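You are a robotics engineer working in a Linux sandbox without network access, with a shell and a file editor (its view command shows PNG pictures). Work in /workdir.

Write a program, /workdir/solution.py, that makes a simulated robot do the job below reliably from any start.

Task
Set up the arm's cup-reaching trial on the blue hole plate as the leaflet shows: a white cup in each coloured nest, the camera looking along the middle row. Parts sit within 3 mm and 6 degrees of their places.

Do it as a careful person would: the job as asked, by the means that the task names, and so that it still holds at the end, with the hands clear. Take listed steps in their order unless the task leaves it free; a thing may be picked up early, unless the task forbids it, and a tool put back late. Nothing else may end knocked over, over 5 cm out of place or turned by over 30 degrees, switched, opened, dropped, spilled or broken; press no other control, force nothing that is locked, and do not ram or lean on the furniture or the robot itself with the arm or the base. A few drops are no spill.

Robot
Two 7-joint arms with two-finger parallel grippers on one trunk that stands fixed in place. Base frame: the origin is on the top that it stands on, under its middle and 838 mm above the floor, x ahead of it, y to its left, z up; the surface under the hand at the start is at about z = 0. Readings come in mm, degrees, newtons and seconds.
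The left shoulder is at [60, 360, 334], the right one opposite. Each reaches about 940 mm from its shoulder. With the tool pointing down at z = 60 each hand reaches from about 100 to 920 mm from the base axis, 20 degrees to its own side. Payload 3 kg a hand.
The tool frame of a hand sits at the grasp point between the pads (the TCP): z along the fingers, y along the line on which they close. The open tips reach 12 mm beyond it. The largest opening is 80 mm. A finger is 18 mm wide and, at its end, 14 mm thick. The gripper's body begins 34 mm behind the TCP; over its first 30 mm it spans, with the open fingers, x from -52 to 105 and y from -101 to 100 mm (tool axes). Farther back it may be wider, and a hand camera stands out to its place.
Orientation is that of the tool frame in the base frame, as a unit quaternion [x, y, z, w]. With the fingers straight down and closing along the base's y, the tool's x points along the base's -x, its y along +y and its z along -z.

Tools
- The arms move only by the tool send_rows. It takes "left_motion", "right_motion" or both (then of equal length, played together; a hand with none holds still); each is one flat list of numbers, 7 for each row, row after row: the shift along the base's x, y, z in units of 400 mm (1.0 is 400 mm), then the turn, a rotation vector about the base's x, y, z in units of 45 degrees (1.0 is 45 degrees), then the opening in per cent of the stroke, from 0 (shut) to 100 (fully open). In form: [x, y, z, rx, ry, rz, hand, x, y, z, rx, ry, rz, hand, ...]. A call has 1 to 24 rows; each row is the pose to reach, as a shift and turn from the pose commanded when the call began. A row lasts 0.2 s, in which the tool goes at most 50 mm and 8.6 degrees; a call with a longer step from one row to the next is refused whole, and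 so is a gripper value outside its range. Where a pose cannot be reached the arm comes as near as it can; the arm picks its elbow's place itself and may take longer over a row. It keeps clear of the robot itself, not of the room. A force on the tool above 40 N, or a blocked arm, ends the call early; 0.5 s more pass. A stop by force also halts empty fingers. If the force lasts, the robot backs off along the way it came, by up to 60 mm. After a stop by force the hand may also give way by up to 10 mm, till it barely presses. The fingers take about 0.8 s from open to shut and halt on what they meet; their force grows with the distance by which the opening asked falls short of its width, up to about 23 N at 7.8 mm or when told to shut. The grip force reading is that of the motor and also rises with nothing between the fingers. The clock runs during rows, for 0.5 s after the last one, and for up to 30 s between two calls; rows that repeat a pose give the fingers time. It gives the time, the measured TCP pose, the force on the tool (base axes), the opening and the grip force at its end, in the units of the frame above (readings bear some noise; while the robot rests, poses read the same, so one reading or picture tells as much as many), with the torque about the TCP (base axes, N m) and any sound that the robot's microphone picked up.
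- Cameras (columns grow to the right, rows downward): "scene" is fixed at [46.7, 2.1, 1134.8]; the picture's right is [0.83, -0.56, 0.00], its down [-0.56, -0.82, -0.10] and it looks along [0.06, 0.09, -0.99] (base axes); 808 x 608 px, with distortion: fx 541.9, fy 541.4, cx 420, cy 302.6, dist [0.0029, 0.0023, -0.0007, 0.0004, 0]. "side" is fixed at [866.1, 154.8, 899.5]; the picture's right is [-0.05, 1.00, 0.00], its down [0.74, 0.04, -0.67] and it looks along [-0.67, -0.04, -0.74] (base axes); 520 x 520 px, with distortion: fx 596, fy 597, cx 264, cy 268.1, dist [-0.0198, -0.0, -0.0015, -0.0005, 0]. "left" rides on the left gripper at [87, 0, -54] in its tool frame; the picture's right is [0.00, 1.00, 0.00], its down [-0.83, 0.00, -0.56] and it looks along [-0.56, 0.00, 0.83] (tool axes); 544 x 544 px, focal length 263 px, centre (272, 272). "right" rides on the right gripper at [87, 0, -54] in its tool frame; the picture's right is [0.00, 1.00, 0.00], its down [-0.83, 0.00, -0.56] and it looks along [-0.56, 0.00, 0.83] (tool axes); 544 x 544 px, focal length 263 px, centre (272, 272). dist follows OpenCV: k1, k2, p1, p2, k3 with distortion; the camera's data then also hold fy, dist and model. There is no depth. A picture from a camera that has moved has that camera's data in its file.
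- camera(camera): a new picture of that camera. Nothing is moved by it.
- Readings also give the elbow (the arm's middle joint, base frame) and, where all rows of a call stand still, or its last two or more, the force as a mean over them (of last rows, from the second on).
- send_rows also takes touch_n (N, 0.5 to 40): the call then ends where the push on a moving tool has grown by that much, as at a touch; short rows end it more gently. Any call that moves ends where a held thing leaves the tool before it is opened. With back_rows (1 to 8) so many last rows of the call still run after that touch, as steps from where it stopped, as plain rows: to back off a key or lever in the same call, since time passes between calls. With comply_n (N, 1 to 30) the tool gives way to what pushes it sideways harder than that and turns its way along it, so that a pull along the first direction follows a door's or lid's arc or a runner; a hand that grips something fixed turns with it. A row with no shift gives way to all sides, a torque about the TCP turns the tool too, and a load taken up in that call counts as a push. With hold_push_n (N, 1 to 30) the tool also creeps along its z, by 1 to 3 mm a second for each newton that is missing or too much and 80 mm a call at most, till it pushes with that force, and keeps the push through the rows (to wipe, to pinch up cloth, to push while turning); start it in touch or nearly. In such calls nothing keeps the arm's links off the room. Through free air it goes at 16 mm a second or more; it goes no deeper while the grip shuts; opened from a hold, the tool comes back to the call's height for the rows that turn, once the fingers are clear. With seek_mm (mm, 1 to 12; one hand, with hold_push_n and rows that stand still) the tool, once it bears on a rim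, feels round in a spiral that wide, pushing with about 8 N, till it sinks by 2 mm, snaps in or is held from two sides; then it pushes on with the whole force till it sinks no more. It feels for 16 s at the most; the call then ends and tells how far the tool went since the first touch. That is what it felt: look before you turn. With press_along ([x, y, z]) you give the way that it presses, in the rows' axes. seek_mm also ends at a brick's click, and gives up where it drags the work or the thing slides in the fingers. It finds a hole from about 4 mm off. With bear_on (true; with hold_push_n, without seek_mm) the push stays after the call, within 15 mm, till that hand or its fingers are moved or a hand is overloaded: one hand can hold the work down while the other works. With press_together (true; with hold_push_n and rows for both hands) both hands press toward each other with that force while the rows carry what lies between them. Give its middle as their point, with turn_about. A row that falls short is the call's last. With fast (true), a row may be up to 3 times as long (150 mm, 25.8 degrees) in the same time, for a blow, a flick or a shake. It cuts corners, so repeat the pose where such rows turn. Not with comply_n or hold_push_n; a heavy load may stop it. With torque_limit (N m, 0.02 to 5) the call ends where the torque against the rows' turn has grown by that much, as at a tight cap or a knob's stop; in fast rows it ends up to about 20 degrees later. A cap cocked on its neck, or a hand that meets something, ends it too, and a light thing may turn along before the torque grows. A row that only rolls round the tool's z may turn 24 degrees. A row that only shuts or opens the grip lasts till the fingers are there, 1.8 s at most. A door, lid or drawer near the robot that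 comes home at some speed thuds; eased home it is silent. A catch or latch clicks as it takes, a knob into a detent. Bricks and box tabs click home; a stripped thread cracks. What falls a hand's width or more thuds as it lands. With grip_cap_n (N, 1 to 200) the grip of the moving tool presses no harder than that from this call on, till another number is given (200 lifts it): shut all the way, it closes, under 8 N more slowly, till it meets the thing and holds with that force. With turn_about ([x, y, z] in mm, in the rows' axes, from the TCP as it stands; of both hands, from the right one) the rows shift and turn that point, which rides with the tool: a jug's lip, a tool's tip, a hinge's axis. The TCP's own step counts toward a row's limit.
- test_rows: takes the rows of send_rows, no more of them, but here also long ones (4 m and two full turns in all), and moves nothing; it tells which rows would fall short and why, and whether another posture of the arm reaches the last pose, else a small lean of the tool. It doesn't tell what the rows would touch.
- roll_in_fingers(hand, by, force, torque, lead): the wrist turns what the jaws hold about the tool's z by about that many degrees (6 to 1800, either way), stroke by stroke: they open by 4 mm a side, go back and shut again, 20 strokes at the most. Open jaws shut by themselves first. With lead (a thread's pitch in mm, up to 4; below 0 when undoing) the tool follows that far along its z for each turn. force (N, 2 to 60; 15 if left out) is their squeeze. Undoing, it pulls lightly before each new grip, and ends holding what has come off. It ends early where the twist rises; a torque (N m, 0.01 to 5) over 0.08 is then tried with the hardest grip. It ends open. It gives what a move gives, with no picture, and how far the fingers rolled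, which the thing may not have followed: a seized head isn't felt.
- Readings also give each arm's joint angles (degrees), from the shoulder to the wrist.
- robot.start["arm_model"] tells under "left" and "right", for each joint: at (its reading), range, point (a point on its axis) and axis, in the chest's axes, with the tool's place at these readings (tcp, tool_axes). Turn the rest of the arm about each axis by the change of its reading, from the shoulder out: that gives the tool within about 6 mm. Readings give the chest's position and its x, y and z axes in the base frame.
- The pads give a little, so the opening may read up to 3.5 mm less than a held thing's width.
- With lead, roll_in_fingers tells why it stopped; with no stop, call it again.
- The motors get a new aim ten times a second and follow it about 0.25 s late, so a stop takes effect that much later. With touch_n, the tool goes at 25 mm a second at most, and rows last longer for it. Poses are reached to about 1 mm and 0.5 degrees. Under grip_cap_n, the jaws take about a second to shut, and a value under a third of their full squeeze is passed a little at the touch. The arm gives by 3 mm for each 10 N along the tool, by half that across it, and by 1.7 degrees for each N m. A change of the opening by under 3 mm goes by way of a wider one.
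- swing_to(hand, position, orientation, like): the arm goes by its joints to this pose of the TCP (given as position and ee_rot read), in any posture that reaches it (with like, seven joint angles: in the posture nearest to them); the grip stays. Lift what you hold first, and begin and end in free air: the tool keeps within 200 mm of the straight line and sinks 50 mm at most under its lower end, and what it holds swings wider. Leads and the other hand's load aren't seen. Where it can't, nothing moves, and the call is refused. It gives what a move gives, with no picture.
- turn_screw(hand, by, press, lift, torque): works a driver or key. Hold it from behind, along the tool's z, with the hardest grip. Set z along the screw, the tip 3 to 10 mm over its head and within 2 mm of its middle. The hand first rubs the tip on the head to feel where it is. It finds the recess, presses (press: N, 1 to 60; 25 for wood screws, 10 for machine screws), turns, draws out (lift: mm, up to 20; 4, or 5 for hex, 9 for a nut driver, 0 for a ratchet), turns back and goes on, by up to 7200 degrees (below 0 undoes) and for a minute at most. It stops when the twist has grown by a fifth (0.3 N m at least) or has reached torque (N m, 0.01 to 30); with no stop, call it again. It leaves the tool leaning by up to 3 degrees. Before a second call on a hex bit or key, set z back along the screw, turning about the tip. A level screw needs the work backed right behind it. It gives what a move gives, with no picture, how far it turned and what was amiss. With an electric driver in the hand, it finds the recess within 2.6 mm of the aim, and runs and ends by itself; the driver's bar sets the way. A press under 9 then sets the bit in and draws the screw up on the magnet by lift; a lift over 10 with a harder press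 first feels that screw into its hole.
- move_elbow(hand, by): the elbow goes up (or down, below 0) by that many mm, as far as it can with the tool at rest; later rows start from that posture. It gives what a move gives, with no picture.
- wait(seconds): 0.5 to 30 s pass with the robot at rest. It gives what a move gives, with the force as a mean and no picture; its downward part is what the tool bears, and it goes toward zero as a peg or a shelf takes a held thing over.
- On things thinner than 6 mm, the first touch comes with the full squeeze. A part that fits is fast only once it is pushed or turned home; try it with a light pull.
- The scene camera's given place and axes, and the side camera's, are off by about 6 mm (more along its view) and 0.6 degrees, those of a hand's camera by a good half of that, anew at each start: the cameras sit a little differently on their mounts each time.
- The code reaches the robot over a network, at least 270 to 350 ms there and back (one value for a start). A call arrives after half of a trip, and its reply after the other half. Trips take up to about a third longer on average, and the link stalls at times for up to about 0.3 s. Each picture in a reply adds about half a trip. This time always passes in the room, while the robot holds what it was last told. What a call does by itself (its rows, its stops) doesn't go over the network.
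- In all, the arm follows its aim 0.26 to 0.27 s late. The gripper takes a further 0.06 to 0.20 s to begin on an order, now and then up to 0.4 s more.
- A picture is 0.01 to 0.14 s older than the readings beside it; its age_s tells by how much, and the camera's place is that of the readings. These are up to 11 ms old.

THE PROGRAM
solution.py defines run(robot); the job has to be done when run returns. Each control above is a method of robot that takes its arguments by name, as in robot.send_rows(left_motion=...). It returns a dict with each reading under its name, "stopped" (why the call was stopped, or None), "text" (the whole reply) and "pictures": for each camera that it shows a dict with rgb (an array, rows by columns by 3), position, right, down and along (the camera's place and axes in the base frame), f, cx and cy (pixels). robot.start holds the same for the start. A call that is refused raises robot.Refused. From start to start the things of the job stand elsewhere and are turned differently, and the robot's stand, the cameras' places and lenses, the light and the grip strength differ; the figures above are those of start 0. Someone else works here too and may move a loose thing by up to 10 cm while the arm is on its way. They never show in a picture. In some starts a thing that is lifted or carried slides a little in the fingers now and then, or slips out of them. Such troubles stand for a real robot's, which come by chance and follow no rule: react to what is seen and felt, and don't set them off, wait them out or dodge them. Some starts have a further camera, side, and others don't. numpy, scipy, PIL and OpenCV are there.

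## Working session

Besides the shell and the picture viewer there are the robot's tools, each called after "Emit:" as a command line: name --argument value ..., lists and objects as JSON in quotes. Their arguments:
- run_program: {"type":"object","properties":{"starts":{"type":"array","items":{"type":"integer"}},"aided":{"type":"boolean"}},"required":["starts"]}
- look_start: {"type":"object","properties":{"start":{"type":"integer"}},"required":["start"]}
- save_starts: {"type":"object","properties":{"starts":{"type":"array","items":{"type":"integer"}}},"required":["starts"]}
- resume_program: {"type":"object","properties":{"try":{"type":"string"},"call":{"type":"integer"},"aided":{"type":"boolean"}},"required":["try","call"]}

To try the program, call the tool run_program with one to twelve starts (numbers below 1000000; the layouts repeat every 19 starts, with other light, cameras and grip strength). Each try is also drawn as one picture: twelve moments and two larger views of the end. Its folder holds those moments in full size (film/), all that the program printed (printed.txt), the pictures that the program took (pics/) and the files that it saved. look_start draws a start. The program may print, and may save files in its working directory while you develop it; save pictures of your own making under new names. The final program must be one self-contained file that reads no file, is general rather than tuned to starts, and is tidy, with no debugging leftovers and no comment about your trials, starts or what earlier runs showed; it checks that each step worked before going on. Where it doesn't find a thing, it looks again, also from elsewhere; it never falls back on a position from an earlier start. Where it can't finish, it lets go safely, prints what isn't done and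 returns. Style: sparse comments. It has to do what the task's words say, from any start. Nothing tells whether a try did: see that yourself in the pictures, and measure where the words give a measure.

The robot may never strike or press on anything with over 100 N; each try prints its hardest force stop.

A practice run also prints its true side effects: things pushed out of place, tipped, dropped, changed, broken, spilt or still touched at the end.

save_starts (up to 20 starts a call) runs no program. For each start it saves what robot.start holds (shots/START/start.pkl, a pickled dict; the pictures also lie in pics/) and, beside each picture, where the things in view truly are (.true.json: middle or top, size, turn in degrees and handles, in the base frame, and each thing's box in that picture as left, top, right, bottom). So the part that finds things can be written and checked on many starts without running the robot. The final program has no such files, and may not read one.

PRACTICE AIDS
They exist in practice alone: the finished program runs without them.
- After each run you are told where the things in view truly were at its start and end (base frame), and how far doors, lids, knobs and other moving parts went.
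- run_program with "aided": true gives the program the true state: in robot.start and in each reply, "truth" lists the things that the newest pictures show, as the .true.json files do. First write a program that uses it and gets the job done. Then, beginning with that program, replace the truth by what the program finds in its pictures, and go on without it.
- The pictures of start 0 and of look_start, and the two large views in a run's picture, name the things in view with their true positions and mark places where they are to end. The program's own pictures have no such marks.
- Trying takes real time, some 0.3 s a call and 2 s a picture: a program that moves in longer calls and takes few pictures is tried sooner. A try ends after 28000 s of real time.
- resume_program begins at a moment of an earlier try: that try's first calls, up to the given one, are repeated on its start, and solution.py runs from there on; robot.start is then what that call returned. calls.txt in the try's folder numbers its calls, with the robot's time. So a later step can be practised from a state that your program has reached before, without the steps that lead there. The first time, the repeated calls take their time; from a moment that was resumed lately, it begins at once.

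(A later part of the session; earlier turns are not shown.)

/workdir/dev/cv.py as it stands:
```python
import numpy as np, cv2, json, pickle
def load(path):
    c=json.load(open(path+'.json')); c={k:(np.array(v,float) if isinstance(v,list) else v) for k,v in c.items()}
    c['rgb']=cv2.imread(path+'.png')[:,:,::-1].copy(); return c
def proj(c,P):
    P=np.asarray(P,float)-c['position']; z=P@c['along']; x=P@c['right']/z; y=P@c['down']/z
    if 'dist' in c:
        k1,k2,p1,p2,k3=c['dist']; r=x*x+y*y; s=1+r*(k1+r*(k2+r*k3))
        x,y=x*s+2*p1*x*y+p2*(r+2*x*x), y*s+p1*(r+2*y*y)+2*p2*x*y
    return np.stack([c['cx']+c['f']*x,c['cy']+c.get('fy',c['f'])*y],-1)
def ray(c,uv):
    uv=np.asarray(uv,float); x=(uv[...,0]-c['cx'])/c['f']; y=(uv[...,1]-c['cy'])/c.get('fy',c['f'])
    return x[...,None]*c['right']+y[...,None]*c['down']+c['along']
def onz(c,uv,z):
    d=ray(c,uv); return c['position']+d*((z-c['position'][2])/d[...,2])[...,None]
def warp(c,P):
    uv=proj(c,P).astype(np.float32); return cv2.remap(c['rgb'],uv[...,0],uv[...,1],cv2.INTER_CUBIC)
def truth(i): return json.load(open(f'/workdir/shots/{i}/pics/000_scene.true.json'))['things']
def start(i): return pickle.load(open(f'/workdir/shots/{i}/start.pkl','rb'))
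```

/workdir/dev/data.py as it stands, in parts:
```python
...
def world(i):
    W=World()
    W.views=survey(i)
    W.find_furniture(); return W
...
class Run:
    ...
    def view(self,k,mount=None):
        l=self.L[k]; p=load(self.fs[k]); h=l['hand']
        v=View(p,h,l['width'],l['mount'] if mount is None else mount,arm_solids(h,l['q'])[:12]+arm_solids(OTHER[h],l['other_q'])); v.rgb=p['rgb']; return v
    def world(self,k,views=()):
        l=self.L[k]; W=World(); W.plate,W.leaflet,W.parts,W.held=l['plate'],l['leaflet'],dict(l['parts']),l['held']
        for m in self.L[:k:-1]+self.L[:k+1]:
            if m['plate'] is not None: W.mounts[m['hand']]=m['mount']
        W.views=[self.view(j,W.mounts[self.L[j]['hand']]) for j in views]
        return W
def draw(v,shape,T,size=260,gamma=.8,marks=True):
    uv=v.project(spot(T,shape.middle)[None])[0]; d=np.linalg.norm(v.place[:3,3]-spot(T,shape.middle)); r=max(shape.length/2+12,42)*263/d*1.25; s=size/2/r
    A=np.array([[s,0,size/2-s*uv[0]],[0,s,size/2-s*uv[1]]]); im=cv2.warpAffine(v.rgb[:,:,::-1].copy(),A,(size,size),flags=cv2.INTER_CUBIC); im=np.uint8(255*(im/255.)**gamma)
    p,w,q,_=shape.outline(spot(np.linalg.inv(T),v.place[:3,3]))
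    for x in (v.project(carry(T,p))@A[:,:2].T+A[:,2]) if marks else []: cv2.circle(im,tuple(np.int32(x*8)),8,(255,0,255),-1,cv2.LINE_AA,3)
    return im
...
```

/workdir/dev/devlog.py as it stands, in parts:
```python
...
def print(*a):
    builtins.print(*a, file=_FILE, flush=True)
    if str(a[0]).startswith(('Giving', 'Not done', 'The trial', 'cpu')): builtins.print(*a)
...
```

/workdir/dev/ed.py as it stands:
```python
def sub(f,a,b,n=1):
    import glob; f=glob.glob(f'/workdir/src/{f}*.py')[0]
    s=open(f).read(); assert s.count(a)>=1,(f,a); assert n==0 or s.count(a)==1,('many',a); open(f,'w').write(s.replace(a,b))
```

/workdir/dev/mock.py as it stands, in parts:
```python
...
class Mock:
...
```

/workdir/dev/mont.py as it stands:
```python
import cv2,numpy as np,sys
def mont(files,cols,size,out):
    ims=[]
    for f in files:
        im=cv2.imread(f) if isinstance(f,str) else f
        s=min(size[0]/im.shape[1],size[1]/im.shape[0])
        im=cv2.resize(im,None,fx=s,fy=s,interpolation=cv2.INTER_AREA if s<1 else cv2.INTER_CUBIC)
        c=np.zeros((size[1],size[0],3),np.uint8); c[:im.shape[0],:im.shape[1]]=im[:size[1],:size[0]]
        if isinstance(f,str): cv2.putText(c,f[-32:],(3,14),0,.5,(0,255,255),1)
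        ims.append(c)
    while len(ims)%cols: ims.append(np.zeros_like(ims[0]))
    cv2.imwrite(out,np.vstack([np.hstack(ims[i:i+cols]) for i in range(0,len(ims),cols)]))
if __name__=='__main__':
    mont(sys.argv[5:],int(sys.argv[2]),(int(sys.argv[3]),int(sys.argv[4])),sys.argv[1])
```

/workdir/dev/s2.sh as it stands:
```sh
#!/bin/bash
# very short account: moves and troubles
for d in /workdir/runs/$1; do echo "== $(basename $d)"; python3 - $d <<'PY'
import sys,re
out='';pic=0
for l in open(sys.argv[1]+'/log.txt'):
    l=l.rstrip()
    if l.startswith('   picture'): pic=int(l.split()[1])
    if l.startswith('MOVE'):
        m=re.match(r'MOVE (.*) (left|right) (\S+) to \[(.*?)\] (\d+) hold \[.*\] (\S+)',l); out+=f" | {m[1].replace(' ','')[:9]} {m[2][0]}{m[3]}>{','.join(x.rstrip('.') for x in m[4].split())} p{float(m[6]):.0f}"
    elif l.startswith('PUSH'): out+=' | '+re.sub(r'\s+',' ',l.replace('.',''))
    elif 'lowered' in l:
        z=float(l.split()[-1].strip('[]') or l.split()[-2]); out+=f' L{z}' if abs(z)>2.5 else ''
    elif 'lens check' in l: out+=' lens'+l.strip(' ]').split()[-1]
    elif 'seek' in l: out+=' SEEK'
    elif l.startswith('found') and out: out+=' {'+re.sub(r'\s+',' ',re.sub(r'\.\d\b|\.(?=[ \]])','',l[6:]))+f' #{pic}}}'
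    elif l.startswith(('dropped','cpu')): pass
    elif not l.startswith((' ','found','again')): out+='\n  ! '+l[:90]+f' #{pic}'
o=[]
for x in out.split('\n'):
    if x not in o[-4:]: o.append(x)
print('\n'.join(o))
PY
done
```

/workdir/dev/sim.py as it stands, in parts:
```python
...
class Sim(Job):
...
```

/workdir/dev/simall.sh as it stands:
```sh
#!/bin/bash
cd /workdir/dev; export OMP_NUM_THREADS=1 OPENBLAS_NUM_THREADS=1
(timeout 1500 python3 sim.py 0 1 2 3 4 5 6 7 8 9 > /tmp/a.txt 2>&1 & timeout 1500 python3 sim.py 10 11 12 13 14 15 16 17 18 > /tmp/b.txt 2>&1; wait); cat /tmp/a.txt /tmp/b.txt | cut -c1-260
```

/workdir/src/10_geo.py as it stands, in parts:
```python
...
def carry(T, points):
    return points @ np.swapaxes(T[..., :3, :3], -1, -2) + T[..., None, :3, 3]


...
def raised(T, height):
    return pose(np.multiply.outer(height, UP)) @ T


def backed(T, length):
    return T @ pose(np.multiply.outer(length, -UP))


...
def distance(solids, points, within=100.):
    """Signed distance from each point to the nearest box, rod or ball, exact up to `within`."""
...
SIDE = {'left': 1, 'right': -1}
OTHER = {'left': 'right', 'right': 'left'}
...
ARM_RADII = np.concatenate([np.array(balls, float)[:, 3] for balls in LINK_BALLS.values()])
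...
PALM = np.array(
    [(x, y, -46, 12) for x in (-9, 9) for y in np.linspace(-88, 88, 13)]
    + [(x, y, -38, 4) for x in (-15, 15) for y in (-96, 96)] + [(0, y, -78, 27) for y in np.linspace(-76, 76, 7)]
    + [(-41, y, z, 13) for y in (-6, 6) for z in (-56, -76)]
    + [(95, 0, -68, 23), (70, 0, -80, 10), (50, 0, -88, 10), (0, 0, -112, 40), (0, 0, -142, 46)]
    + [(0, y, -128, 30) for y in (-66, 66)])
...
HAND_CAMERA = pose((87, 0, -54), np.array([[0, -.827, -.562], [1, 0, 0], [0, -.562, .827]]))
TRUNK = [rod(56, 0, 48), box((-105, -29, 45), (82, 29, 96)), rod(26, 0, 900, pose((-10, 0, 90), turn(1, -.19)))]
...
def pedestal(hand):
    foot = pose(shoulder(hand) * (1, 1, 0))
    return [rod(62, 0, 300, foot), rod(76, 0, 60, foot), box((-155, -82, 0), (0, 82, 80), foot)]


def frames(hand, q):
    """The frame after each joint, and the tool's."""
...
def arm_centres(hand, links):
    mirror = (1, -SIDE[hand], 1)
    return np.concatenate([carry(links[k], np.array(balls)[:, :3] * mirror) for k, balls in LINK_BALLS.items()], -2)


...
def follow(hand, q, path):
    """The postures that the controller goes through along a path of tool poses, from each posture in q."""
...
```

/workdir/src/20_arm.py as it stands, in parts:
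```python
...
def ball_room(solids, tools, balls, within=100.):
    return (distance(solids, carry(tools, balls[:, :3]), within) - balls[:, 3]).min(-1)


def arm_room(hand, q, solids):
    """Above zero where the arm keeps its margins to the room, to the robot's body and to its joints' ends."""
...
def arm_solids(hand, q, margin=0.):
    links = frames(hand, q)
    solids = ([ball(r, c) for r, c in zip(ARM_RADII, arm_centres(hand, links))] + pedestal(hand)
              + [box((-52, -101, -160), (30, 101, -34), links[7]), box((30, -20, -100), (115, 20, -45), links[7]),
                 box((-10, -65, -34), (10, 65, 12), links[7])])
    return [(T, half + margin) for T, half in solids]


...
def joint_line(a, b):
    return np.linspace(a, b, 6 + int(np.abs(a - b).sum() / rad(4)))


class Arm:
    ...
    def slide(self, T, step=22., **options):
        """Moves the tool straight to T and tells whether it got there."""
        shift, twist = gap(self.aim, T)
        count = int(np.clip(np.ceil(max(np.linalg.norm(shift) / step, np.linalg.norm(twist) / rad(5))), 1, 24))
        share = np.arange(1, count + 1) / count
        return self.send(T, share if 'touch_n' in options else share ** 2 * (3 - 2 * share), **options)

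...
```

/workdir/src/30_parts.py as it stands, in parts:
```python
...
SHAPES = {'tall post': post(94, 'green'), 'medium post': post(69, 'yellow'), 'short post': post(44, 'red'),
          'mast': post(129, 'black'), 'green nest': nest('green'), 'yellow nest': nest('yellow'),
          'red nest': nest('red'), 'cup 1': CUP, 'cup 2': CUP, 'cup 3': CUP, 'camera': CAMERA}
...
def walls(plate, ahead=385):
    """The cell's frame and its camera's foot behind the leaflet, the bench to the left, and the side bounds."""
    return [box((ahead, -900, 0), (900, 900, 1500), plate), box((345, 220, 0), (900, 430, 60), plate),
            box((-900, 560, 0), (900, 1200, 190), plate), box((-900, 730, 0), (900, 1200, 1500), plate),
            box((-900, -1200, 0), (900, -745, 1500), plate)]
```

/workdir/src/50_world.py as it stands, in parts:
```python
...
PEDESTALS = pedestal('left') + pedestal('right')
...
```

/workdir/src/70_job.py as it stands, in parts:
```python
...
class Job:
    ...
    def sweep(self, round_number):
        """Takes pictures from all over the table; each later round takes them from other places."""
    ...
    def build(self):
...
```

Emit:
run_program --starts '[208,209,212,221,222,225]' --aided true

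```text
start 208: the program ran to its end; ended at 475 s after 212 calls; force stops 0; side effects: none; picture: runs/027_start208/film.png
truly, at the start (base frame, mm): short post middle [165.0, -211.0, 22.0], turned -98.0 degrees; red cup nest middle [412.0, 96.0, 14.0], turned -88.0 degrees; white trial cup middle [127.0, 202.0, 25.0], turned 77.0 degrees; medium post middle [100.0, 16.0, 35.0], turned 178.0 degrees; yellow cup nest middle [207.0, 185.0, 14.0], turned -90.0 degrees; white trial cup middle [177.0, 421.0, 25.0], turned -18.0 degrees; tall post middle [414.0, -114.0, 47.0], turned -66.0 degrees; green cup nest middle [429.0, 197.0, 15.0], turned 74.0 degrees; white trial cup middle [463.0, 445.0, 25.0], turned 72.0 degrees; camera mast middle [415.0, -165.0, 69.0], turned -90.0 degrees; white trial camera middle [299.0, 360.0, 39.0], turned -96.0 degrees; leaflet middle [616.0, -18.0, 133.0], turned -99.0 degrees
truly, at the end (base frame, mm): short post middle [255.0, 5.0, 26.0], turned -143.0 degrees; red cup nest middle [255.0, 5.0, 49.0], turned 25.0 degrees; white trial cup middle [256.0, 5.0, 79.0], turned 33.0 degrees; medium post middle [365.0, 60.0, 39.0], turned -167.0 degrees; yellow cup nest middle [365.0, 60.0, 74.0], turned -63.0 degrees; white trial cup middle [364.0, -50.0, 129.0], turned -123.0 degrees; tall post middle [365.0, -50.0, 51.0], turned -110.0 degrees; green cup nest middle [365.0, -50.0, 99.0], turned 44.0 degrees; white trial cup middle [366.0, 60.0, 104.0], turned 72.0 degrees; camera mast middle [310.0, 170.0, 69.0], turned -165.0 degrees; white trial camera middle [310.0, 167.0, 158.0], turned 0.0 degrees
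truly, parts that move: cell camera head turns from -90 (shut) to 90 (open) degrees: 0 at the start, 0 to 0 on the way, 0 at the end; tester lid clamp turns from 0 (shut) to 90 (open) degrees: 90 at the start, 90 to 90 on the way, 90 at the end
The trial is set up.
cpu 100

start 209: the program ran to its end; ended at 679 s after 297 calls; force stops 0; side effects: none; picture: runs/027_start209/film.png
truly, at the start (base frame, mm): short post middle [416.0, 66.0, 22.0], turned -50.0 degrees; red cup nest middle [298.0, 400.0, 15.0], turned 6.0 degrees; white trial cup middle [138.0, 195.0, 25.0], turned 92.0 degrees; medium post middle [176.0, -25.0, 13.0], turned -91.0 degrees; yellow cup nest middle [406.0, -42.0, 14.0], turned -82.0 degrees; white trial cup middle [452.0, 385.0, 25.0], turned 59.0 degrees; tall post middle [21.0, -126.0, 47.0], turned 143.0 degrees; green cup nest middle [100.0, 11.0, 15.0], turned 111.0 degrees; white trial cup middle [437.0, 149.0, 25.0], turned -3.0 degrees; camera mast middle [415.0, -165.0, 69.0], turned -90.0 degrees; white trial camera middle [337.0, 222.0, 39.0], turned -121.0 degrees; leaflet middle [613.0, 21.0, 133.0], turned -83.0 degrees; cell camera head middle [877.0, 481.0, 123.0], turned to 0.0 degrees (shut -90.0, open 90.0); cell camera lens middle [898.0, 456.0, 132.0], turned to -0.1 degrees (shut -15.0, open 60.0); cell camera middle [876.0, 502.0, 87.0], turned -90.0 degrees; camera lead middle [802.0, 571.0, 19.0]
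truly, at the end (base frame, mm): short post middle [255.0, 5.0, 26.0], turned -50.0 degrees; red cup nest middle [256.0, 5.0, 49.0], turned 66.0 degrees; white trial cup middle [256.0, 6.0, 79.0], turned 47.0 degrees; medium post middle [365.0, 60.0, 39.0], turned 149.0 degrees; yellow cup nest middle [365.0, 61.0, 74.0], turned -78.0 degrees; white trial cup middle [365.0, -50.0, 129.0], turned 58.0 degrees; tall post middle [365.0, -50.0, 51.0], turned 172.0 degrees; green cup nest middle [365.0, -50.0, 99.0], turned 95.0 degrees; white trial cup middle [365.0, 59.0, 104.0], turned -32.0 degrees; camera mast middle [310.0, 170.0, 69.0], turned 120.0 degrees; white trial camera middle [310.0, 167.0, 158.0], turned 1.0 degrees
truly, parts that move: cell camera head turns from -90 (shut) to 90 (open) degrees: 0 at the start, 0 to 0 on the way, 0 at the end; cell camera lens turns from -15 (shut) to 60 (open) degrees: -0.1 at the start, -0.1 to -0.1 on the way, -0.1 at the end; tester lid clamp turns from 0 (shut) to 90 (open) degrees: 90 at the start, 90 to 90 on the way, 90 at the end; tester lid turns from 0 (shut) to 100 (open) degrees: -0 at the start, -0 to -0 on the way, -0 at the end; sprung pin bed slides from 0 (shut) to 1 (open) mm: -0 at the start, -0 to -0 on the way, -0 at the end
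The trial is set up.
cpu 157

start 212: the program ran to its end; ended at 520 s after 225 calls; force stops 0; side effects: none; picture: runs/027_start212/film.png
truly, at the start (base frame, mm): short post middle [210.0, -310.0, 22.0], turned 83.0 degrees; red cup nest middle [297.0, 191.0, 15.0], turned 117.0 degrees; white trial cup middle [377.0, 353.0, 25.0], turned 75.0 degrees; medium post middle [38.0, 80.0, 35.0], turned -67.0 degrees; yellow cup nest middle [110.0, -52.0, 14.0], turned -174.0 degrees; white trial cup middle [406.0, 242.0, 25.0], turned -164.0 degrees; tall post middle [85.0, -127.0, 47.0], turned 16.0 degrees; green cup nest middle [323.0, 54.0, 14.0], turned 92.0 degrees; white trial cup middle [250.0, 346.0, 25.0], turned -132.0 degrees; camera mast middle [315.0, -215.0, 69.0], turned -90.0 degrees; white trial camera middle [52.0, 157.0, 39.0], turned 178.0 degrees; cell camera head middle [777.0, 431.0, 123.0], turned to 0.0 degrees (shut -90.0, open 90.0); leaflet middle [473.0, -102.0, 133.0], turned -91.0 degrees; cell camera lens middle [798.0, 406.0, 132.0], turned to -0.1 degrees (shut -15.0, open 60.0); cell camera middle [776.0, 451.0, 87.0], turned -90.0 degrees; camera lead middle [702.0, 521.0, 19.0]
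truly, at the end (base frame, mm): short post middle [155.0, -45.0, 26.0], turned 68.0 degrees; red cup nest middle [155.0, -45.0, 49.0], turned 58.0 degrees; white trial cup middle [265.0, -100.0, 129.0], turned -165.0 degrees; medium post middle [265.0, 10.0, 39.0], turned -97.0 degrees; yellow cup nest middle [265.0, 10.0, 74.0], turned 145.0 degrees; white trial cup middle [154.0, -46.0, 79.0], turned 121.0 degrees; tall post middle [265.0, -100.0, 51.0], turned 105.0 degrees; green cup nest middle [265.0, -99.0, 99.0], turned -33.0 degrees; white trial cup middle [265.0, 10.0, 104.0], turned -117.0 degrees; camera mast middle [210.0, 120.0, 69.0], turned -120.0 degrees; white trial camera middle [210.0, 117.0, 158.0], turned -1.0 degrees
truly, parts that move: cell camera head turns from -90 (shut) to 90 (open) degrees: 0 at the start, 0 to 0 on the way, 0 at the end; cell camera lens turns from -15 (shut) to 60 (open) degrees: -0.1 at the start, -0.1 to -0.1 on the way, -0.1 at the end; tester lid clamp turns from 0 (shut) to 90 (open) degrees: 90 at the start, 90 to 90 on the way, 90 at the end; tester lid turns from 0 (shut) to 100 (open) degrees: -0 at the start, -0 to -0 on the way, -0 at the end; sprung pin bed slides from 0 (shut) to 1 (open) mm: -0 at the start, -0 to -0 on the way, -0 at the end
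The trial is set up.
cpu 107

start 221: the program ran to its end; ended at 498 s after 225 calls; force stops 0; side effects: none; picture: runs/027_start221/film.png
truly, at the start (base frame, mm): short post middle [223.0, -250.0, 22.0], turned -136.0 degrees; red cup nest middle [199.0, -17.0, 15.0], turned -158.0 degrees; white trial cup middle [383.0, 347.0, 25.0], turned 108.0 degrees; medium post middle [70.0, 48.0, 35.0], turned 31.0 degrees; yellow cup nest middle [95.0, 196.0, 15.0], turned -68.0 degrees; white trial cup middle [152.0, 78.0, 25.0], turned 133.0 degrees; tall post middle [439.0, -123.0, 47.0], turned -87.0 degrees; green cup nest middle [266.0, 167.0, 14.0], turned 26.0 degrees; white trial cup middle [504.0, 272.0, 25.0], turned 139.0 degrees; camera mast middle [415.0, -215.0, 69.0], turned -90.0 degrees; white trial camera middle [277.0, 314.0, 39.0], turned -5.0 degrees; leaflet middle [597.0, -30.0, 133.0], turned -85.0 degrees; cell camera head middle [877.0, 431.0, 123.0], turned to 0.0 degrees (shut -90.0, open 90.0); camera lead middle [802.0, 521.0, 19.0]; cell camera lens middle [898.0, 406.0, 132.0], turned to -0.1 degrees (shut -15.0, open 60.0)
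truly, at the end (base frame, mm): short post middle [255.0, -45.0, 26.0], turned -121.0 degrees; red cup nest middle [255.0, -46.0, 49.0], turned -143.0 degrees; white trial cup middle [366.0, -100.0, 129.0], turned 153.0 degrees; medium post middle [365.0, 10.0, 39.0], turned -29.0 degrees; yellow cup nest middle [365.0, 10.0, 74.0], turned -113.0 degrees; white trial cup middle [256.0, -44.0, 79.0], turned 58.0 degrees; tall post middle [365.0, -100.0, 51.0], turned -27.0 degrees; green cup nest middle [365.0, -100.0, 99.0], turned 138.0 degrees; white trial cup middle [366.0, 11.0, 104.0], turned 139.0 degrees; camera mast middle [310.0, 120.0, 69.0], turned -30.0 degrees; white trial camera middle [310.0, 117.0, 158.0], turned -1.0 degrees
truly, parts that move: cell camera head turns from -90 (shut) to 90 (open) degrees: 0 at the start, 0 to 0 on the way, 0 at the end; cell camera lens turns from -15 (shut) to 60 (open) degrees: -0.1 at the start, -0.1 to -0.1 on the way, -0.1 at the end; tester lid clamp turns from 0 (shut) to 90 (open) degrees: 90 at the start, 90 to 90 on the way, 90 at the end; tester lid turns from 0 (shut) to 100 (open) degrees: -0 at the start, -0 to -0 on the way, -0 at the end; sprung pin bed slides from 0 (shut) to 1 (open) mm: -0 at the start, -0 to -0 on the way, -0 at the end
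The trial is set up.
cpu 110

start 222: the program ran to its end; ended at 544 s after 232 calls; force stops 0; side effects: none; picture: runs/027_start222/film.png
truly, at the start (base frame, mm): short post middle [164.0, -265.0, 22.0], turned 15.0 degrees; red cup nest middle [311.0, 199.0, 14.0], turned 104.0 degrees; white trial cup middle [229.0, 347.0, 25.0], turned 69.0 degrees; medium post middle [445.0, 75.0, 35.0], turned 21.0 degrees; yellow cup nest middle [161.0, 52.0, 15.0], turned -52.0 degrees; white trial cup middle [110.0, 229.0, 25.0], turned 169.0 degrees; tall post middle [177.0, -19.0, 13.0], turned -97.0 degrees; green cup nest middle [155.0, -124.0, 15.0], turned 27.0 degrees; white trial cup middle [470.0, 329.0, 25.0], turned 165.0 degrees; camera mast middle [415.0, -215.0, 69.0], turned -90.0 degrees; white trial camera middle [421.0, 139.0, 39.0], turned 164.0 degrees; leaflet middle [585.0, -42.0, 133.0], turned -89.0 degrees; cell camera head middle [877.0, 431.0, 123.0], turned to 0.0 degrees (shut -90.0, open 90.0); camera lead middle [802.0, 521.0, 19.0]; cell camera lens middle [898.0, 405.0, 132.0], turned to -0.1 degrees (shut -15.0, open 60.0); cell camera middle [876.0, 451.0, 87.0], turned -90.0 degrees
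truly, at the end (base frame, mm): short post middle [255.0, -45.0, 26.0], turned -60.0 degrees; red cup nest middle [255.0, -45.0, 49.0], turned 11.0 degrees; white trial cup middle [365.0, -100.0, 129.0], turned 84.0 degrees; medium post middle [365.0, 10.0, 39.0], turned 80.0 degrees; yellow cup nest middle [365.0, 10.0, 74.0], turned -141.0 degrees; white trial cup middle [255.0, -45.0, 79.0], turned -86.0 degrees; tall post middle [365.0, -100.0, 51.0], turned -101.0 degrees; green cup nest middle [365.0, -100.0, 99.0], turned 102.0 degrees; white trial cup middle [365.0, 10.0, 104.0], turned 106.0 degrees; camera mast middle [310.0, 120.0, 69.0], turned -75.0 degrees; white trial camera middle [311.0, 117.0, 158.0], turned 0.0 degrees
truly, parts that move: cell camera head turns from -90 (shut) to 90 (open) degrees: 0 at the start, 0 to 0 on the way, 0 at the end; cell camera lens turns from -15 (shut) to 60 (open) degrees: -0.1 at the start, -0.1 to -0.1 on the way, -0.1 at the end; tester lid clamp turns from 0 (shut) to 90 (open) degrees: 90 at the start, 90 to 90 on the way, 90 at the end; tester lid turns from 0 (shut) to 100 (open) degrees: -0 at the start, -0 to -0 on the way, -0 at the end; sprung pin bed slides from 0 (shut) to 1 (open) mm: -0 at the start, -0 to -0 on the way, -0 at the end
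The trial is set up.
cpu 120

start 225: the program ran to its end; ended at 734 s after 319 calls; force stops 0; side effects: none; picture: runs/027_start225/film.png
truly, at the start (base frame, mm): short post middle [263.0, -139.0, 22.0], turned 125.0 degrees; red cup nest middle [175.0, -117.0, 15.0], turned -129.0 degrees; white trial cup middle [104.0, 83.0, 25.0], turned -151.0 degrees; medium post middle [448.0, -277.0, 35.0], turned -162.0 degrees; yellow cup nest middle [409.0, 174.0, 14.0], turned 92.0 degrees; white trial cup middle [84.0, 209.0, 25.0], turned -65.0 degrees; tall post middle [450.0, -66.0, 13.0], turned 87.0 degrees; green cup nest middle [500.0, 304.0, 15.0], turned -116.0 degrees; white trial cup middle [382.0, 334.0, 25.0], turned -97.0 degrees; camera mast middle [415.0, -215.0, 69.0], turned -90.0 degrees; white trial camera middle [233.0, 311.0, 23.0], turned -8.0 degrees; leaflet middle [621.0, -49.0, 133.0], turned -98.0 degrees; camera lead middle [802.0, 521.0, 19.0]; cell camera head middle [877.0, 431.0, 123.0], turned to 0.0 degrees (shut -90.0, open 90.0); cell camera lens middle [898.0, 405.0, 132.0], turned to -0.1 degrees (shut -15.0, open 60.0); cell camera middle [876.0, 451.0, 87.0], turned -90.0 degrees
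truly, at the end (base frame, mm): short post middle [255.0, -45.0, 26.0], turned 140.0 degrees; red cup nest middle [255.0, -46.0, 49.0], turned -144.0 degrees; white trial cup middle [256.0, -46.0, 79.0], turned -135.0 degrees; medium post middle [365.0, 10.0, 39.0], turned -161.0 degrees; yellow cup nest middle [365.0, 10.0, 74.0], turned 125.0 degrees; white trial cup middle [363.0, -100.0, 129.0], turned -35.0 degrees; tall post middle [365.0, -100.0, 51.0], turned 3.0 degrees; green cup nest middle [365.0, -100.0, 99.0], turned -86.0 degrees; white trial cup middle [365.0, 10.0, 104.0], turned -142.0 degrees; camera mast middle [310.0, 120.0, 69.0], turned -75.0 degrees; white trial camera middle [310.0, 117.0, 158.0], turned 0.0 degrees
truly, parts that move: cell camera head turns from -90 (shut) to 90 (open) degrees: 0 at the start, 0 to 0 on the way, 0 at the end; cell camera lens turns from -15 (shut) to 60 (open) degrees: -0.1 at the start, -0.1 to -0.1 on the way, -0.1 at the end; tester lid clamp turns from 0 (shut) to 90 (open) degrees: 90 at the start, 90 to 90 on the way, 90 at the end; tester lid turns from 0 (shut) to 100 (open) degrees: -0 at the start, -0 to -0 on the way, -0 at the end
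The trial is set up.
cpu 184
```

```bash
cd /workdir/dev; ./s2.sh '027*'
```

```text
== 027_start208
 | tallpost l1.1>365,-50,4 p10 | mediumpos l3.2>365,60,4 p30 | shortpost l1.7>255,5,4 p10 | mast l1.4>310,170,4 p10 | rednest l2.3>255,5,34 p30 | yellownes r2.8>365,60,59 p40 | greennest r1.5>365,-50,84 p10 | camera r1.7>310,170,119 p10 lens0.01 | cup2 r1.0>255,5,54 p10 | cup1 l1.8>365,60,79 p10 | cup3 l4.6>365,-50,104 p60
  ! The trial is set up. #51
== 027_start209
 | tallpost l2.6>365,-50,4 p10 | mediumpos l2.8>231,76,31 p90
  ! not where expected: medium post #14 {medium post 0.41 [266 89 31] 90 #23} | mediumpos r6.3>365,60,4 p40
  ! not where expected: medium post #26 {medium post 0.42 [365 60 38] 0 #35} | shortpost l1.3>255,5,4 p0 | mast l1.3>310,170,4 p10 | rednest r3.4>255,5,34 p10 | yellownes r3.5>365,60,59 p0 | greennest r2.8>365,-50,84 p40 | camera r2.6>310,170,119 p30 lens-15.01 | camera r0.8>310,170,119 p0 lens1.98 | cup3 r1.0>255,5,54 p10 | cup2 r1.1>365,60,79 p10 | cup1 l1.8>365,-50,104 p10
  ! The trial is set up. #76
== 027_start212
 | tallpost l1.4>265,-100,4 p0 | mediumpos r4.5>265,10,4 p10 | shortpost l4.4>155,-45,4 p10 | mast l2.4>210,120,4 p20 | yellownes l7.6>265,10,59 p60 | rednest r2.9>155,-45,34 p10 | greennest r2.7>265,-100,84 p30 | camera r3.1>210,120,119 p10 lens-0.5 | cup2 r1.5>155,-45,54 p10 | cup3 r2.2>265,10,79 p20 | cup1 r1.7>265,-100,104 p10
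  ! The trial is set up. #51
== 027_start221
 | tallpost l0.9>365,-100,4 p0 | mediumpos r5.1>365,10,4 p20 | shortpost l2.3>255,-45,4 p0 | mast l1.2>310,120,4 p0 | rednest l1.4>255,-45,34 p10 | yellownes r2.5>365,10,59 p10 | greennest r2.9>365,-100,84 p30 | camera r2.1>310,120,119 p10 lens-0.47 | cup2 r0.9>255,-45,54 p0 | cup3 r1.5>365,10,79 p0 | cup1 r1.4>365,-100,104 p0
  ! The trial is set up. #51
== 027_start222
 | tallpost l2.9>278,-50,31 p90 | tallpost l6.1>365,-100,4 p50 | mediumpos l1.0>365,10,4 p0 | shortpost l2.8>255,-45,4 p20
  ! the short post did not come up #18 | mast l1.2>310,120,4 p0 | rednest r4.4>255,-45,34 p40 | yellownes r1.5>365,10,59 p10 | greennest l2.2>365,-100,84 p10 | camera l2.2>310,120,119 p0 lens0.51 | cup2 r3.6>255,-45,54 p20 | cup1 r1.6>365,10,79 p10 | cup3 r2.1>365,-100,104 p30
  ! The trial is set up. #54
== 027_start225
 | tallpost l1.8>262,25,31 p90 | tallpost l5.8>364,-100,4 p40 | mediumpos l1.0>364,10,4 p0 | shortpost l1.7>255,-45,4 p10 | mast l1.1>310,120,4 p0 | rednest l1.4>255,-45,34 p10 | yellownes l2.5>365,10,59 p30 | greennest l1.5>365,-100,84 p10 | camera r8.2>348,-375,24 p110
  ! the camera did not come up #33 {camera 0.66 [253 291 23] 92 #42} | camera r9.5>310,120,119 p80 | camera r5.4>310,120,119 p60 L-3.7 lens26.98 | camera l1.6>310,120,119 p0 lens0.51 | cup2 r2.0>255,-45,54 p10 | cup1 r1.5>365,10,79 p0 | cup3 r1.8>365,-100,104 p20
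  ! The trial is set up. #80
```

```bash
cd /workdir/dev; export OMP_NUM_THREADS=1 OPENBLAS_NUM_THREADS=1; grep -B3 -A8 "short post did not come" ../runs/027_start222/log.txt | grep -v track| cut -c1-150; grep "medium post" ../runs/027_start209/log.txt | cut -c1-100; cat > w7.py <<'E'
from data import *
ims=[]
for a in sys.argv[1:]:
    r,k,n=a.split(':'); R=Run(r); k=int(k); l=R.L[k]; T=l['parts'][n]; v=R.view(k); sh=SHAPES[n]
    ims.append(np.hstack([draw(v,sh,T,300,marks=False),draw(v,sh,T,300)])); v.rgb=np.dstack([v.paints[sh.paint]]*3); ims[-1]=np.hstack([ims[-1],draw(v,sh,T,300,marks=False)])
cv2.imwrite('/tmp/w1.png',np.vstack(ims))
E
python3 w7.py "027_start209:26:medium post" "027_start209:13:medium post" "027_start209:24:medium post"
```

```text
  182s left rows touch at [ 164.4 -264.7   34.3] off [ 0.3 -0.3 -0.2] 0.3 w 40.5 F [0.0, -0.2, 1.1] 
  183s left rows grip_ at [ 164.  -264.6   33.6] off [-0.1 -0.2 -0.9] 0.3 w 25.4 F [0.4, 0.5, -0.3] 
  184s left rows  at [ 164.  -264.6   33.6] off [ -0.1  -0.2 -60.9] 0.3 w 25.4 F [0.6, -0.7, -0.1] 
the short post did not come up
  186s left rows  at [ 163.4 -264.6  199.5] off [ -0.6   0.  -74.1] 0.0 w 25.4 F [0.5, -0.2, -0.8] 
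  190s left swing  at [255.  -44.3  97.4] off [-0.   0.5 -0.2] 0.1 w 25.4 F [-0.1, -0.1, -0.7] 
   picture 19 [310.28  10.16   0.  ] [ 0.8 -0.4 -0.6]
   in hand 0.61 0.59 [0. 0. 0.] [0. 0. 0.]
  194s left rows touch at [255.6 -44.5  54.9] off [ 0.6  0.3 -0.7] 0.1 w 25.4 F [1.1, 0.4, -1.0] 
  195s left rows touch at [255.1 -45.6  55.9] off [ 0.7 -0.5 -0.4] 0.1 w 25.4 F [0.0, 0.6, -0.5] 
  196s left rows touch at [254.5 -44.   55.6] off [ 0.2  0.3 -0.4] 0.1 w 25.4 F [0.2, 0.2, -0.7] 
  197s left rows touch at [254.8 -45.5  55.4] off [-0.  -0.5 -0.6] 0.1 w 25.4 F [0.1, 0.4, 0.2] 
found medium post 0.48 [175.7 -24.1  13.5] 89.0
   track medium post 0.52 [0.6 0.3 0. ] 
MOVE medium post left 2.8 to [231.  76.  31.] 2 hold [-7.  0. 31.] 90.0 open 40
   track medium post 0.55 [ 0.8 -0.6  0. ] <--
   track medium post 0.02 [1.3 3.  0. ] <--
not where expected: medium post
found medium post 0.41 [266.7  89.9  31.3] 90.0
MOVE medium post right 6.3 to [365.  60.   4.] 24 hold [-4.  0. 57.] 40.0 open 40
   track medium post 0.53 [-0.2  0.3  0. ] <--
   track medium post 0.21 [-2.  -1.1  0. ] <--
not where expected: medium post
found medium post 0.42 [365.2  60.5  38.5] 0.0
   track medium post 0.33 [0.1 0.2 0. ] 
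   track medium post 0.51 [0.5 0.1 0. ] 
   track medium post 0.6 [-0.1 -0.2  0. ] Traceback (most recent call last):
  File "/workdir/dev/w7.py", line 4, in <module>
    r,k,n=a.split(':'); R=Run(r); k=int(k); l=R.L[k]; T=l['parts'][n]; v=R.view(k); sh=SHAPES[n]
                                                        ~~~~~~~~~~^^^
KeyError: 'medium post'
```

View /tmp/w1.png

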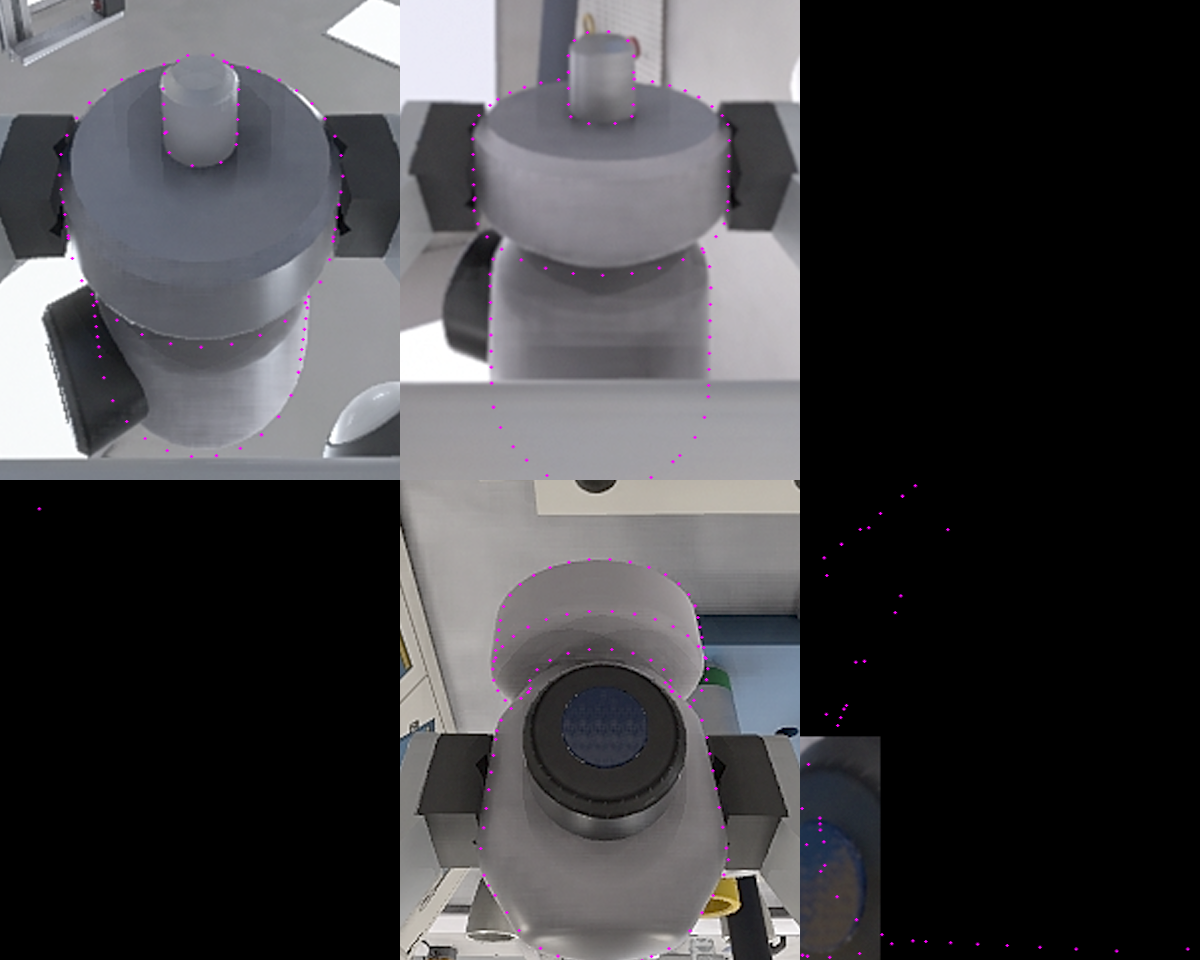

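```bash
cd /workdir/dev; export OMP_NUM_THREADS=1 OPENBLAS_NUM_THREADS=1; python3 w7.py "027_start209:26:medium post" "027_start209:24:medium post" "027_start209:10:medium post" || python3 w7.py "027_start209:26:medium post" "027_start209:24:medium post"; python3 - <<'E'
from data import *
R=Run('027_start222'); l=R.L[18]; W=R.world(18); print(np.degrees(l['q']).round(),np.degrees(l['other_q']).round(),l['tool'][:3,3])
path=np.concatenate([backed(l['tool'],-np.linspace(10,70,7)),raised(backed(l['tool'],-70.),np.arange(20.,241,20))])
Q=follow('left',l['q'][None],path)[0]
for q in Q[[0,6,7,9,12,14,18]]:
    links=frames('left',q); c=arm_centres('left',links)
    print(links[7][:3,3].round(),np.degrees(q).round(),'trunk',(distance(TRUNK,c)-ARM_RADII).min().round(),ball_room(TRUNK,links[7],PALM).round(),'other',(distance(arm_solids('right',l['other_q']),c)-ARM_RADII).min().round(),ball_room(arm_solids('right',l['other_q']),links[7],PALM).round(),'ped',ball_room(pedestal('right'),links[7],PALM).round(), 'cam',(links[7]@HAND_CAMERA)[:3,3].round())
E
grep -n " 18[2-6]\.[0-9] s" ../runs/027_start222/calls.txt
```

```text
[ 53.  30.  24. 126.  -9.   9. -24.] [-21. -33.  -1. 118.  -0.  95. -22.] [ 169.  -241.1  100.1]
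[ 168. -244.   91.] [ 54.  32.  23. 125.  -9.   9. -23.] trunk 38.0 54.0 other 38.0 54.0 ped 54.0 cam [ 194. -148.  112.]
[ 163. -264.   34.] [ 60.  41.  18. 118. -11.   5. -22.] trunk 38.0 54.0 other 38.0 34.0 ped 34.0 cam [ 188. -167.   55.]
[ 163. -264.   54.] [ 59.  38.  19. 119. -11.   7. -22.] trunk 38.0 54.0 other 38.0 37.0 ped 37.0 cam [ 188. -167.   75.]
[ 163. -264.   94.] [ 56.  33.  22. 121.  -9.  11. -22.] trunk 38.0 54.0 other 37.0 46.0 ped 46.0 cam [ 188. -167.  115.]
[ 163. -264.  154.] [ 52.  26.  27. 122.  -6.  17. -24.] trunk 38.0 54.0 other 23.0 20.0 ped 46.0 cam [ 188. -167.  175.]
[ 163. -264.  194.] [ 50.  21.  30. 122.  -3.  22. -25.] trunk 38.0 54.0 other 25.0 5.0 ped 46.0 cam [ 188. -167.  215.]
[ 163. -264.  274.] [ 46.  13.  35. 120.   3.  32. -28.] trunk 38.0 54.0 other 38.0 -14.0 ped 54.0 cam [ 188. -167.  295.]
73:73 183.1 s send_rows
74:74 184.2 s send_rows
75:75 186.4 s send_rows
```

View /tmp/w1.png

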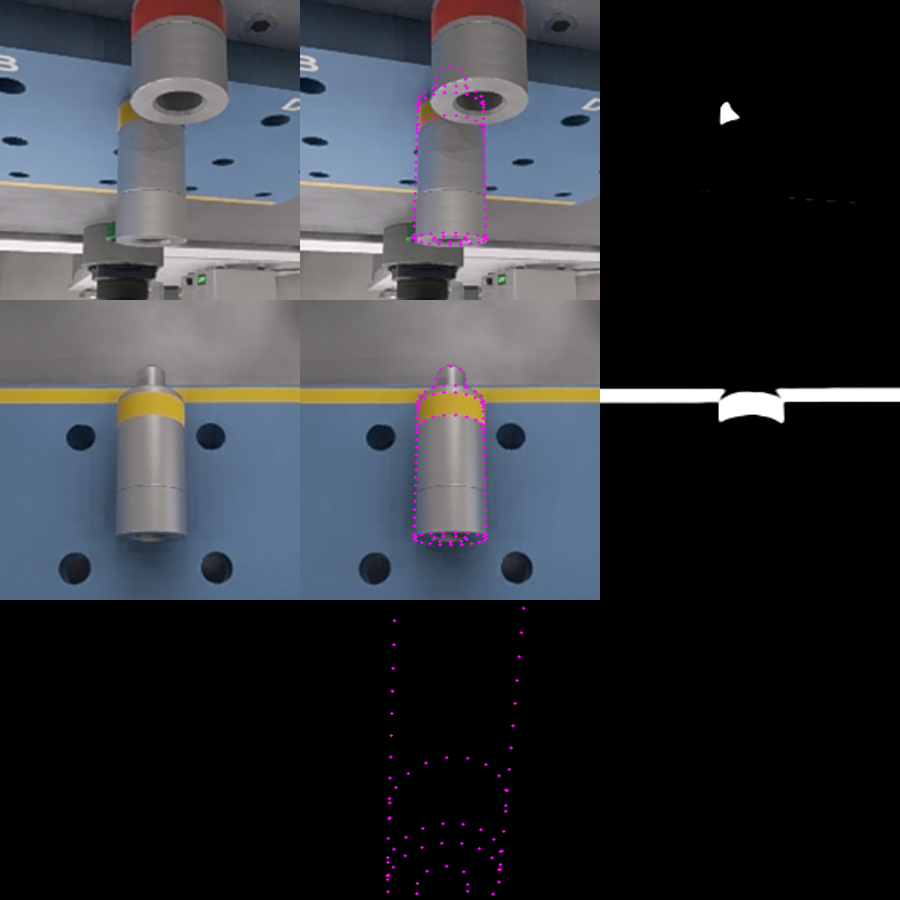

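```bash
cd /workdir/dev; export OMP_NUM_THREADS=1 OPENBLAS_NUM_THREADS=1; python3 - <<'E'
from ed import sub
sub('50',"PEDESTALS = pedestal('left') + pedestal('right')\n","")
sub('20',"NO_LOAD = np.zeros((0, 4))\n","NO_LOAD = np.zeros((0, 4))\nPEDESTALS = pedestal('left') + pedestal('right')\n")
sub('20',"ball_room(pedestal(hand), links[7], PALM) - 45,","ball_room(PEDESTALS, links[7], PALM) - 45,")
sub('70',"""        path = raised(arm.tool, np.arange(15., height - arm.tool[2, 3] + 15, 15))
        solids = [] if self.world.plate is None else walls(self.world.plate)
        if len(path):
            free = arm_room(arm.hand, follow(arm.hand, arm.q[None], path)[0], solids) > -12
            if free[0]:
                arm.slide(path[free.cumprod().sum() - 1], 25)
""","""        path = raised(arm.tool, np.arange(15., height - arm.tool[2, 3] + 15, 15))
        if len(path):
            solids, other = [] if self.world.plate is None else walls(self.world.plate), self.arms[OTHER[arm.hand]]
            room = ball_room(arm_solids(other.hand, other.q), path, PALM)
            free = arm_room(arm.hand, follow(arm.hand, arm.q[None], path)[0], solids) > -12
            free &= room > min(room[0] - 2, 30)
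            if free[0]:
                arm.slide(path[free.cumprod().sum() - 1], 25)
""")
E
timeout 575 ./simall.sh
```

```text
0 ok 341s cpu 38 tp:l2.9 mp:l2.8*90 mp:l6.4 sp:l1.5 mm:l1.2 rn:r3.2 yn:r3.5 gn:r3.0 cc:r2.6 cc:r1.0 c2:r1.0 c3:r1.1 c1:l1.8 []
1 ok 314s cpu 42 sp:l1.5*0 tp:l1.1 mp:l1.1 sp:l1.5 mm:l1.2 rn:l2.4 yn:l3.3 gn:l2.5 cc:r3.1 c3:r1.1 c2:r1.4 c1:r1.6 []
2 ok 284s cpu 36 tp:l0.9 mp:l0.3 sp:l1.7 mm:l1.2 rn:r2.5 yn:r2.7 gn:r2.3 cc:r1.3 c3:r2.4 c2:r1.4 c1:r1.7 []
3 ok 335s cpu 59 tp:l1.4 mp:r4.5 sp:l4.4 mm:l2.5 yn:l4.7 rn:r2.9 gn:l3.3 cc:r4.1 c2:r1.5 c3:l3.0 c1:l1.3 []
4 ok 290s cpu 39 tp:r6.3 mp:r1.1 sp:r1.8 mm:r1.1 rn:r2.5 yn:l2.1 gn:l4.1 cc:l1.7 c2:l1.5 c3:l1.6 c1:l1.8 []
5 ok 324s cpu 46 tp:l1.9 mp:l0.9 sp:l1.4 rn:l2.9*0 mm:l1.2 rn:r2.6 yn:r1.5 cc:r1.3*0 gn:r2.4 cc:r1.3 c2:r1.2 c3:r1.9 c1:r1.7 []
6 ok 307s cpu 41 tp:l1.7 mp:l3.3 sp:l1.2 gn:r2.4*0 mm:r1.2 rn:r2.9 yn:r1.2 gn:r1.7 cc:r1.5 c3:r1.2 c1:r1.5 c2:r1.3 []
7 ok 320s cpu 38 tp:l1.0 mp:l1.1 sp:l1.4 mm:l1.2 rn:l2.0 yn:l1.6 gn:l2.4 cc:l5.0 cc:l1.7 c3:r3.3 c2:r1.7 c1:r1.6 []
8 ok 305s cpu 32 tp:l1.1 mp:l0.6 sp:l1.9 mm:l1.2 rn:r5.3 yn:l2.2 gn:l2.4 cc:l5.6 cc:l2.1 c3:l1.3 c1:l0.7 c2:l1.2 []
9 ok 290s cpu 29 tp:l0.9 mp:l0.4 sp:l1.7 mm:l1.2 rn:l1.4 yn:r5.3 gn:r2.9 cc:r3.3 c2:r0.8 c1:r1.5 c3:r1.9 []
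10 ok 341s cpu 51 tp:l1.7*90 tp:l6.0 mp:l2.3 sp:l2.5*90 sp:r7.1 mm:r1.4 rn:r2.9 yn:r1.5 gn:r2.1 cc:l2.7 c2:l1.3 c1:l1.5 c3:r2.8 []
11 ok 313s cpu 41 tp:l0.8 mp:l0.9 sp:l1.2 mm:l1.2 rn:l1.4 yn:l3.1 gn:r2.6 cc:r6.2 cc:r0.8 c2:r1.2 c3:r2.5 c1:r1.7 []
12 ok 297s cpu 35 tp:l0.9 mp:r4.9 sp:l2.7 mm:l1.3 rn:l1.4 yn:r2.3 gn:r3.0 cc:r2.1 c2:r0.9 c1:r1.5 c3:r1.5 []
13 ok 335s cpu 53 tp:l2.9*90 tp:l6.1 mp:l1.0 sp:l2.2 mm:l1.1 rn:r4.4 yn:r1.6 gn:l2.3 cc:l2.2 c3:r4.1 c1:r1.5 c2:r2.2 []
14 ok 299s cpu 38 tp:l1.4 mp:l0.4 sp:l1.1 mm:l1.2 rn:l1.4 yn:r3.0 gn:l2.3 cc:r3.2 c3:l4.6 c2:l1.4 c1:r2.4 []
15 ok 323s cpu 39 tp:l0.9 mp:l4.4 sp:l1.6 mm:l1.3 rn:l1.4 yn:l2.7 gn:r2.4 cc:l7.5 cc:r1.8 c1:r1.2 c2:r1.1 c3:r2.1 []
16 ok 355s cpu 60 tp:l1.8*90 tp:l5.8 mp:l1.0 sp:l1.6 mm:l1.2 rn:l1.5 yn:l2.4 gn:l1.6 cc:r9.9*93 cc:r5.7 cc:r1.6 c2:r1.3 c1:r1.4 c3:r3.4 []
17 ok 284s cpu 31 tp:l1.0 mp:l0.8 sp:l1.6 mm:l1.2 rn:l1.5 yn:l2.0 gn:l1.8 cc:l7.4 c2:r2.2 c3:r1.6 c1:r1.7 []
18 ok 303s cpu 29 tp:l1.1 mp:l3.3 sp:l1.7 yn:r3.0*0 mm:r1.4 rn:r2.2 yn:r1.8 gn:r1.5 cc:r1.9 c2:r0.9 c1:l1.8 c3:l4.6 []
```

```bash
cd /workdir/dev; export OMP_NUM_THREADS=1 OPENBLAS_NUM_THREADS=1; cat mock.py | head -40; cat > w8.py <<'E'
from sim import *
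import data
for i in (0,3,1,5):
    r=Mock(data.__dict__,i); j=Sim(r); ext={h:[] for h in SIDE}
    sw=Arm.swing
    def swing(a,goal):
        L=frames(a.hand,joint_line(a.q,goal)); c=np.concatenate([arm_centres(a.hand,L),carry(L[7],PALM[:,:3])],1); R=np.r_[ARM_RADII,PALM[:,3]][:,None]
        ext[a.hand].append(np.r_[(c-R).min((0,1)),(c+R).max((0,1))]); sw(a,goal)
    Arm.swing=swing; print(i,[a.tool[:3,3].round() for a in j.arms.values()])
    j.survey=lambda:(j.sweep(0),1/0)
    try: j.build()
    except ZeroDivisionError: pass
    Arm.swing=sw
    for h in SIDE: e=np.array(ext[h]); print('  ',h,e.min(0)[:3].round(),e.max(0)[3:].round())
E
python3 w8.py
```

```text
"""kinematic stand-in for the robot"""
import numpy as np, pickle
from scipy.spatial.transform import Rotation as Rot
class Mock:
    class Refused(Exception): pass
    def __init__(s, G, i, verbose=False):
        s.G=G; s.start=pickle.load(open(f'/workdir/shots/{i}/start.pkl','rb')); s.t=0; s.v=verbose; s.n=0
        s.q={h:np.radians(s.start[h+'_joint angles']) for h in ('left','right')}; s.w={h:80. for h in s.q}; s.held={h:0 for h in s.q}
    def reply(s,**k):
        r=dict(stopped=None,time=s.t,pictures={},text=''); s.n+=1
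        for h,q in s.q.items():
            T=s.G['frames'](h,q)[7]; r[h+'_position']=T[:3,3].tolist(); r[h+'_ee_rot']=Rot.from_matrix(T[:3,:3]).as_quat().tolist(); r[h+'_joint angles']=np.degrees(q).tolist(); r[h+'_width']=max(s.w[h],s.held[h])
        r.update(k); return r
    def swing_to(s,hand,position,orientation,like):
        q=np.radians(like); s.t+=1.2+np.abs(q-s.q[hand]).max()/np.radians(40); s.q[hand]=q
        if s.v: print('  swing',hand,np.round(position),np.round(like))
        return s.reply()
    def send_rows(s,left_motion=None,right_motion=None,**k):
        h='left' if left_motion else 'right'; rows=np.array(left_motion or right_motion).reshape(-1,7); assert len(rows)<=24
        d=np.diff(np.vstack([np.zeros(7),rows]),axis=0)
        assert np.linalg.norm(d[:,:3],axis=1).max()*400<=50 and np.linalg.norm(d[:,3:6],axis=1).max()*45<=8.6
        z=np.vstack([np.zeros(7),rows]); n=len(rows); rows=np.stack([np.interp(np.arange(1,3*n+1)/3,np.arange(n+1),c) for c in z.T],1); rows[:,6]=z[-1,6]
        T=s.G['frames'](h,s.q[h])[7]; path=s.G['pose'](T[:3,3]+rows[:,:3]*400,Rot.from_rotvec(rows[:,3:6]*np.pi/4).as_matrix()@T[:3,:3])
        Q=s.G['follow'](h,s.q[h][None],np.concatenate([path,path[-1:]]))[0]
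        if s.G['limit_room'](Q).min()<0: print('   MOCK: rows out of reach',h,np.degrees(s.q[h]).round())
        else: s.q[h]=Q[-1]
        s.w[h]=rows[-1,6]*.8
        s.t+=.9+max(.2*n,np.linalg.norm(rows[-1,:3])*400/25 if 'touch_n' in k else 0)
        return s.reply()
    def camera(s,camera): s.t+=.5; return dict(pictures={})
0 [array([433., 355., 335.]), array([644., -75., 272.])]
   left [-236.  -13.  272.] [559. 598. 863.]
   right [-194. -598.  272.] [554. 148. 863.]
3 [array([524., 389., 271.]), array([653., -36., 243.])]
   left [-236.  -13.  272.] [559. 598. 863.]
   right [-194. -598.  272.] [554. 148. 863.]
1 [array([509., 438., 330.]), array([484., -38., 262.])]
   left [-236.  -13.  272.] [563. 598. 863.]
   right [-194. -598.  272.] [538. 148. 863.]
5 [array([553., 382., 256.]), array([572., -97., 288.])]
   left [-236.  -13.  272.] [559. 598. 863.]
   right [-194. -598.  272.] [554. 148. 863.]
```

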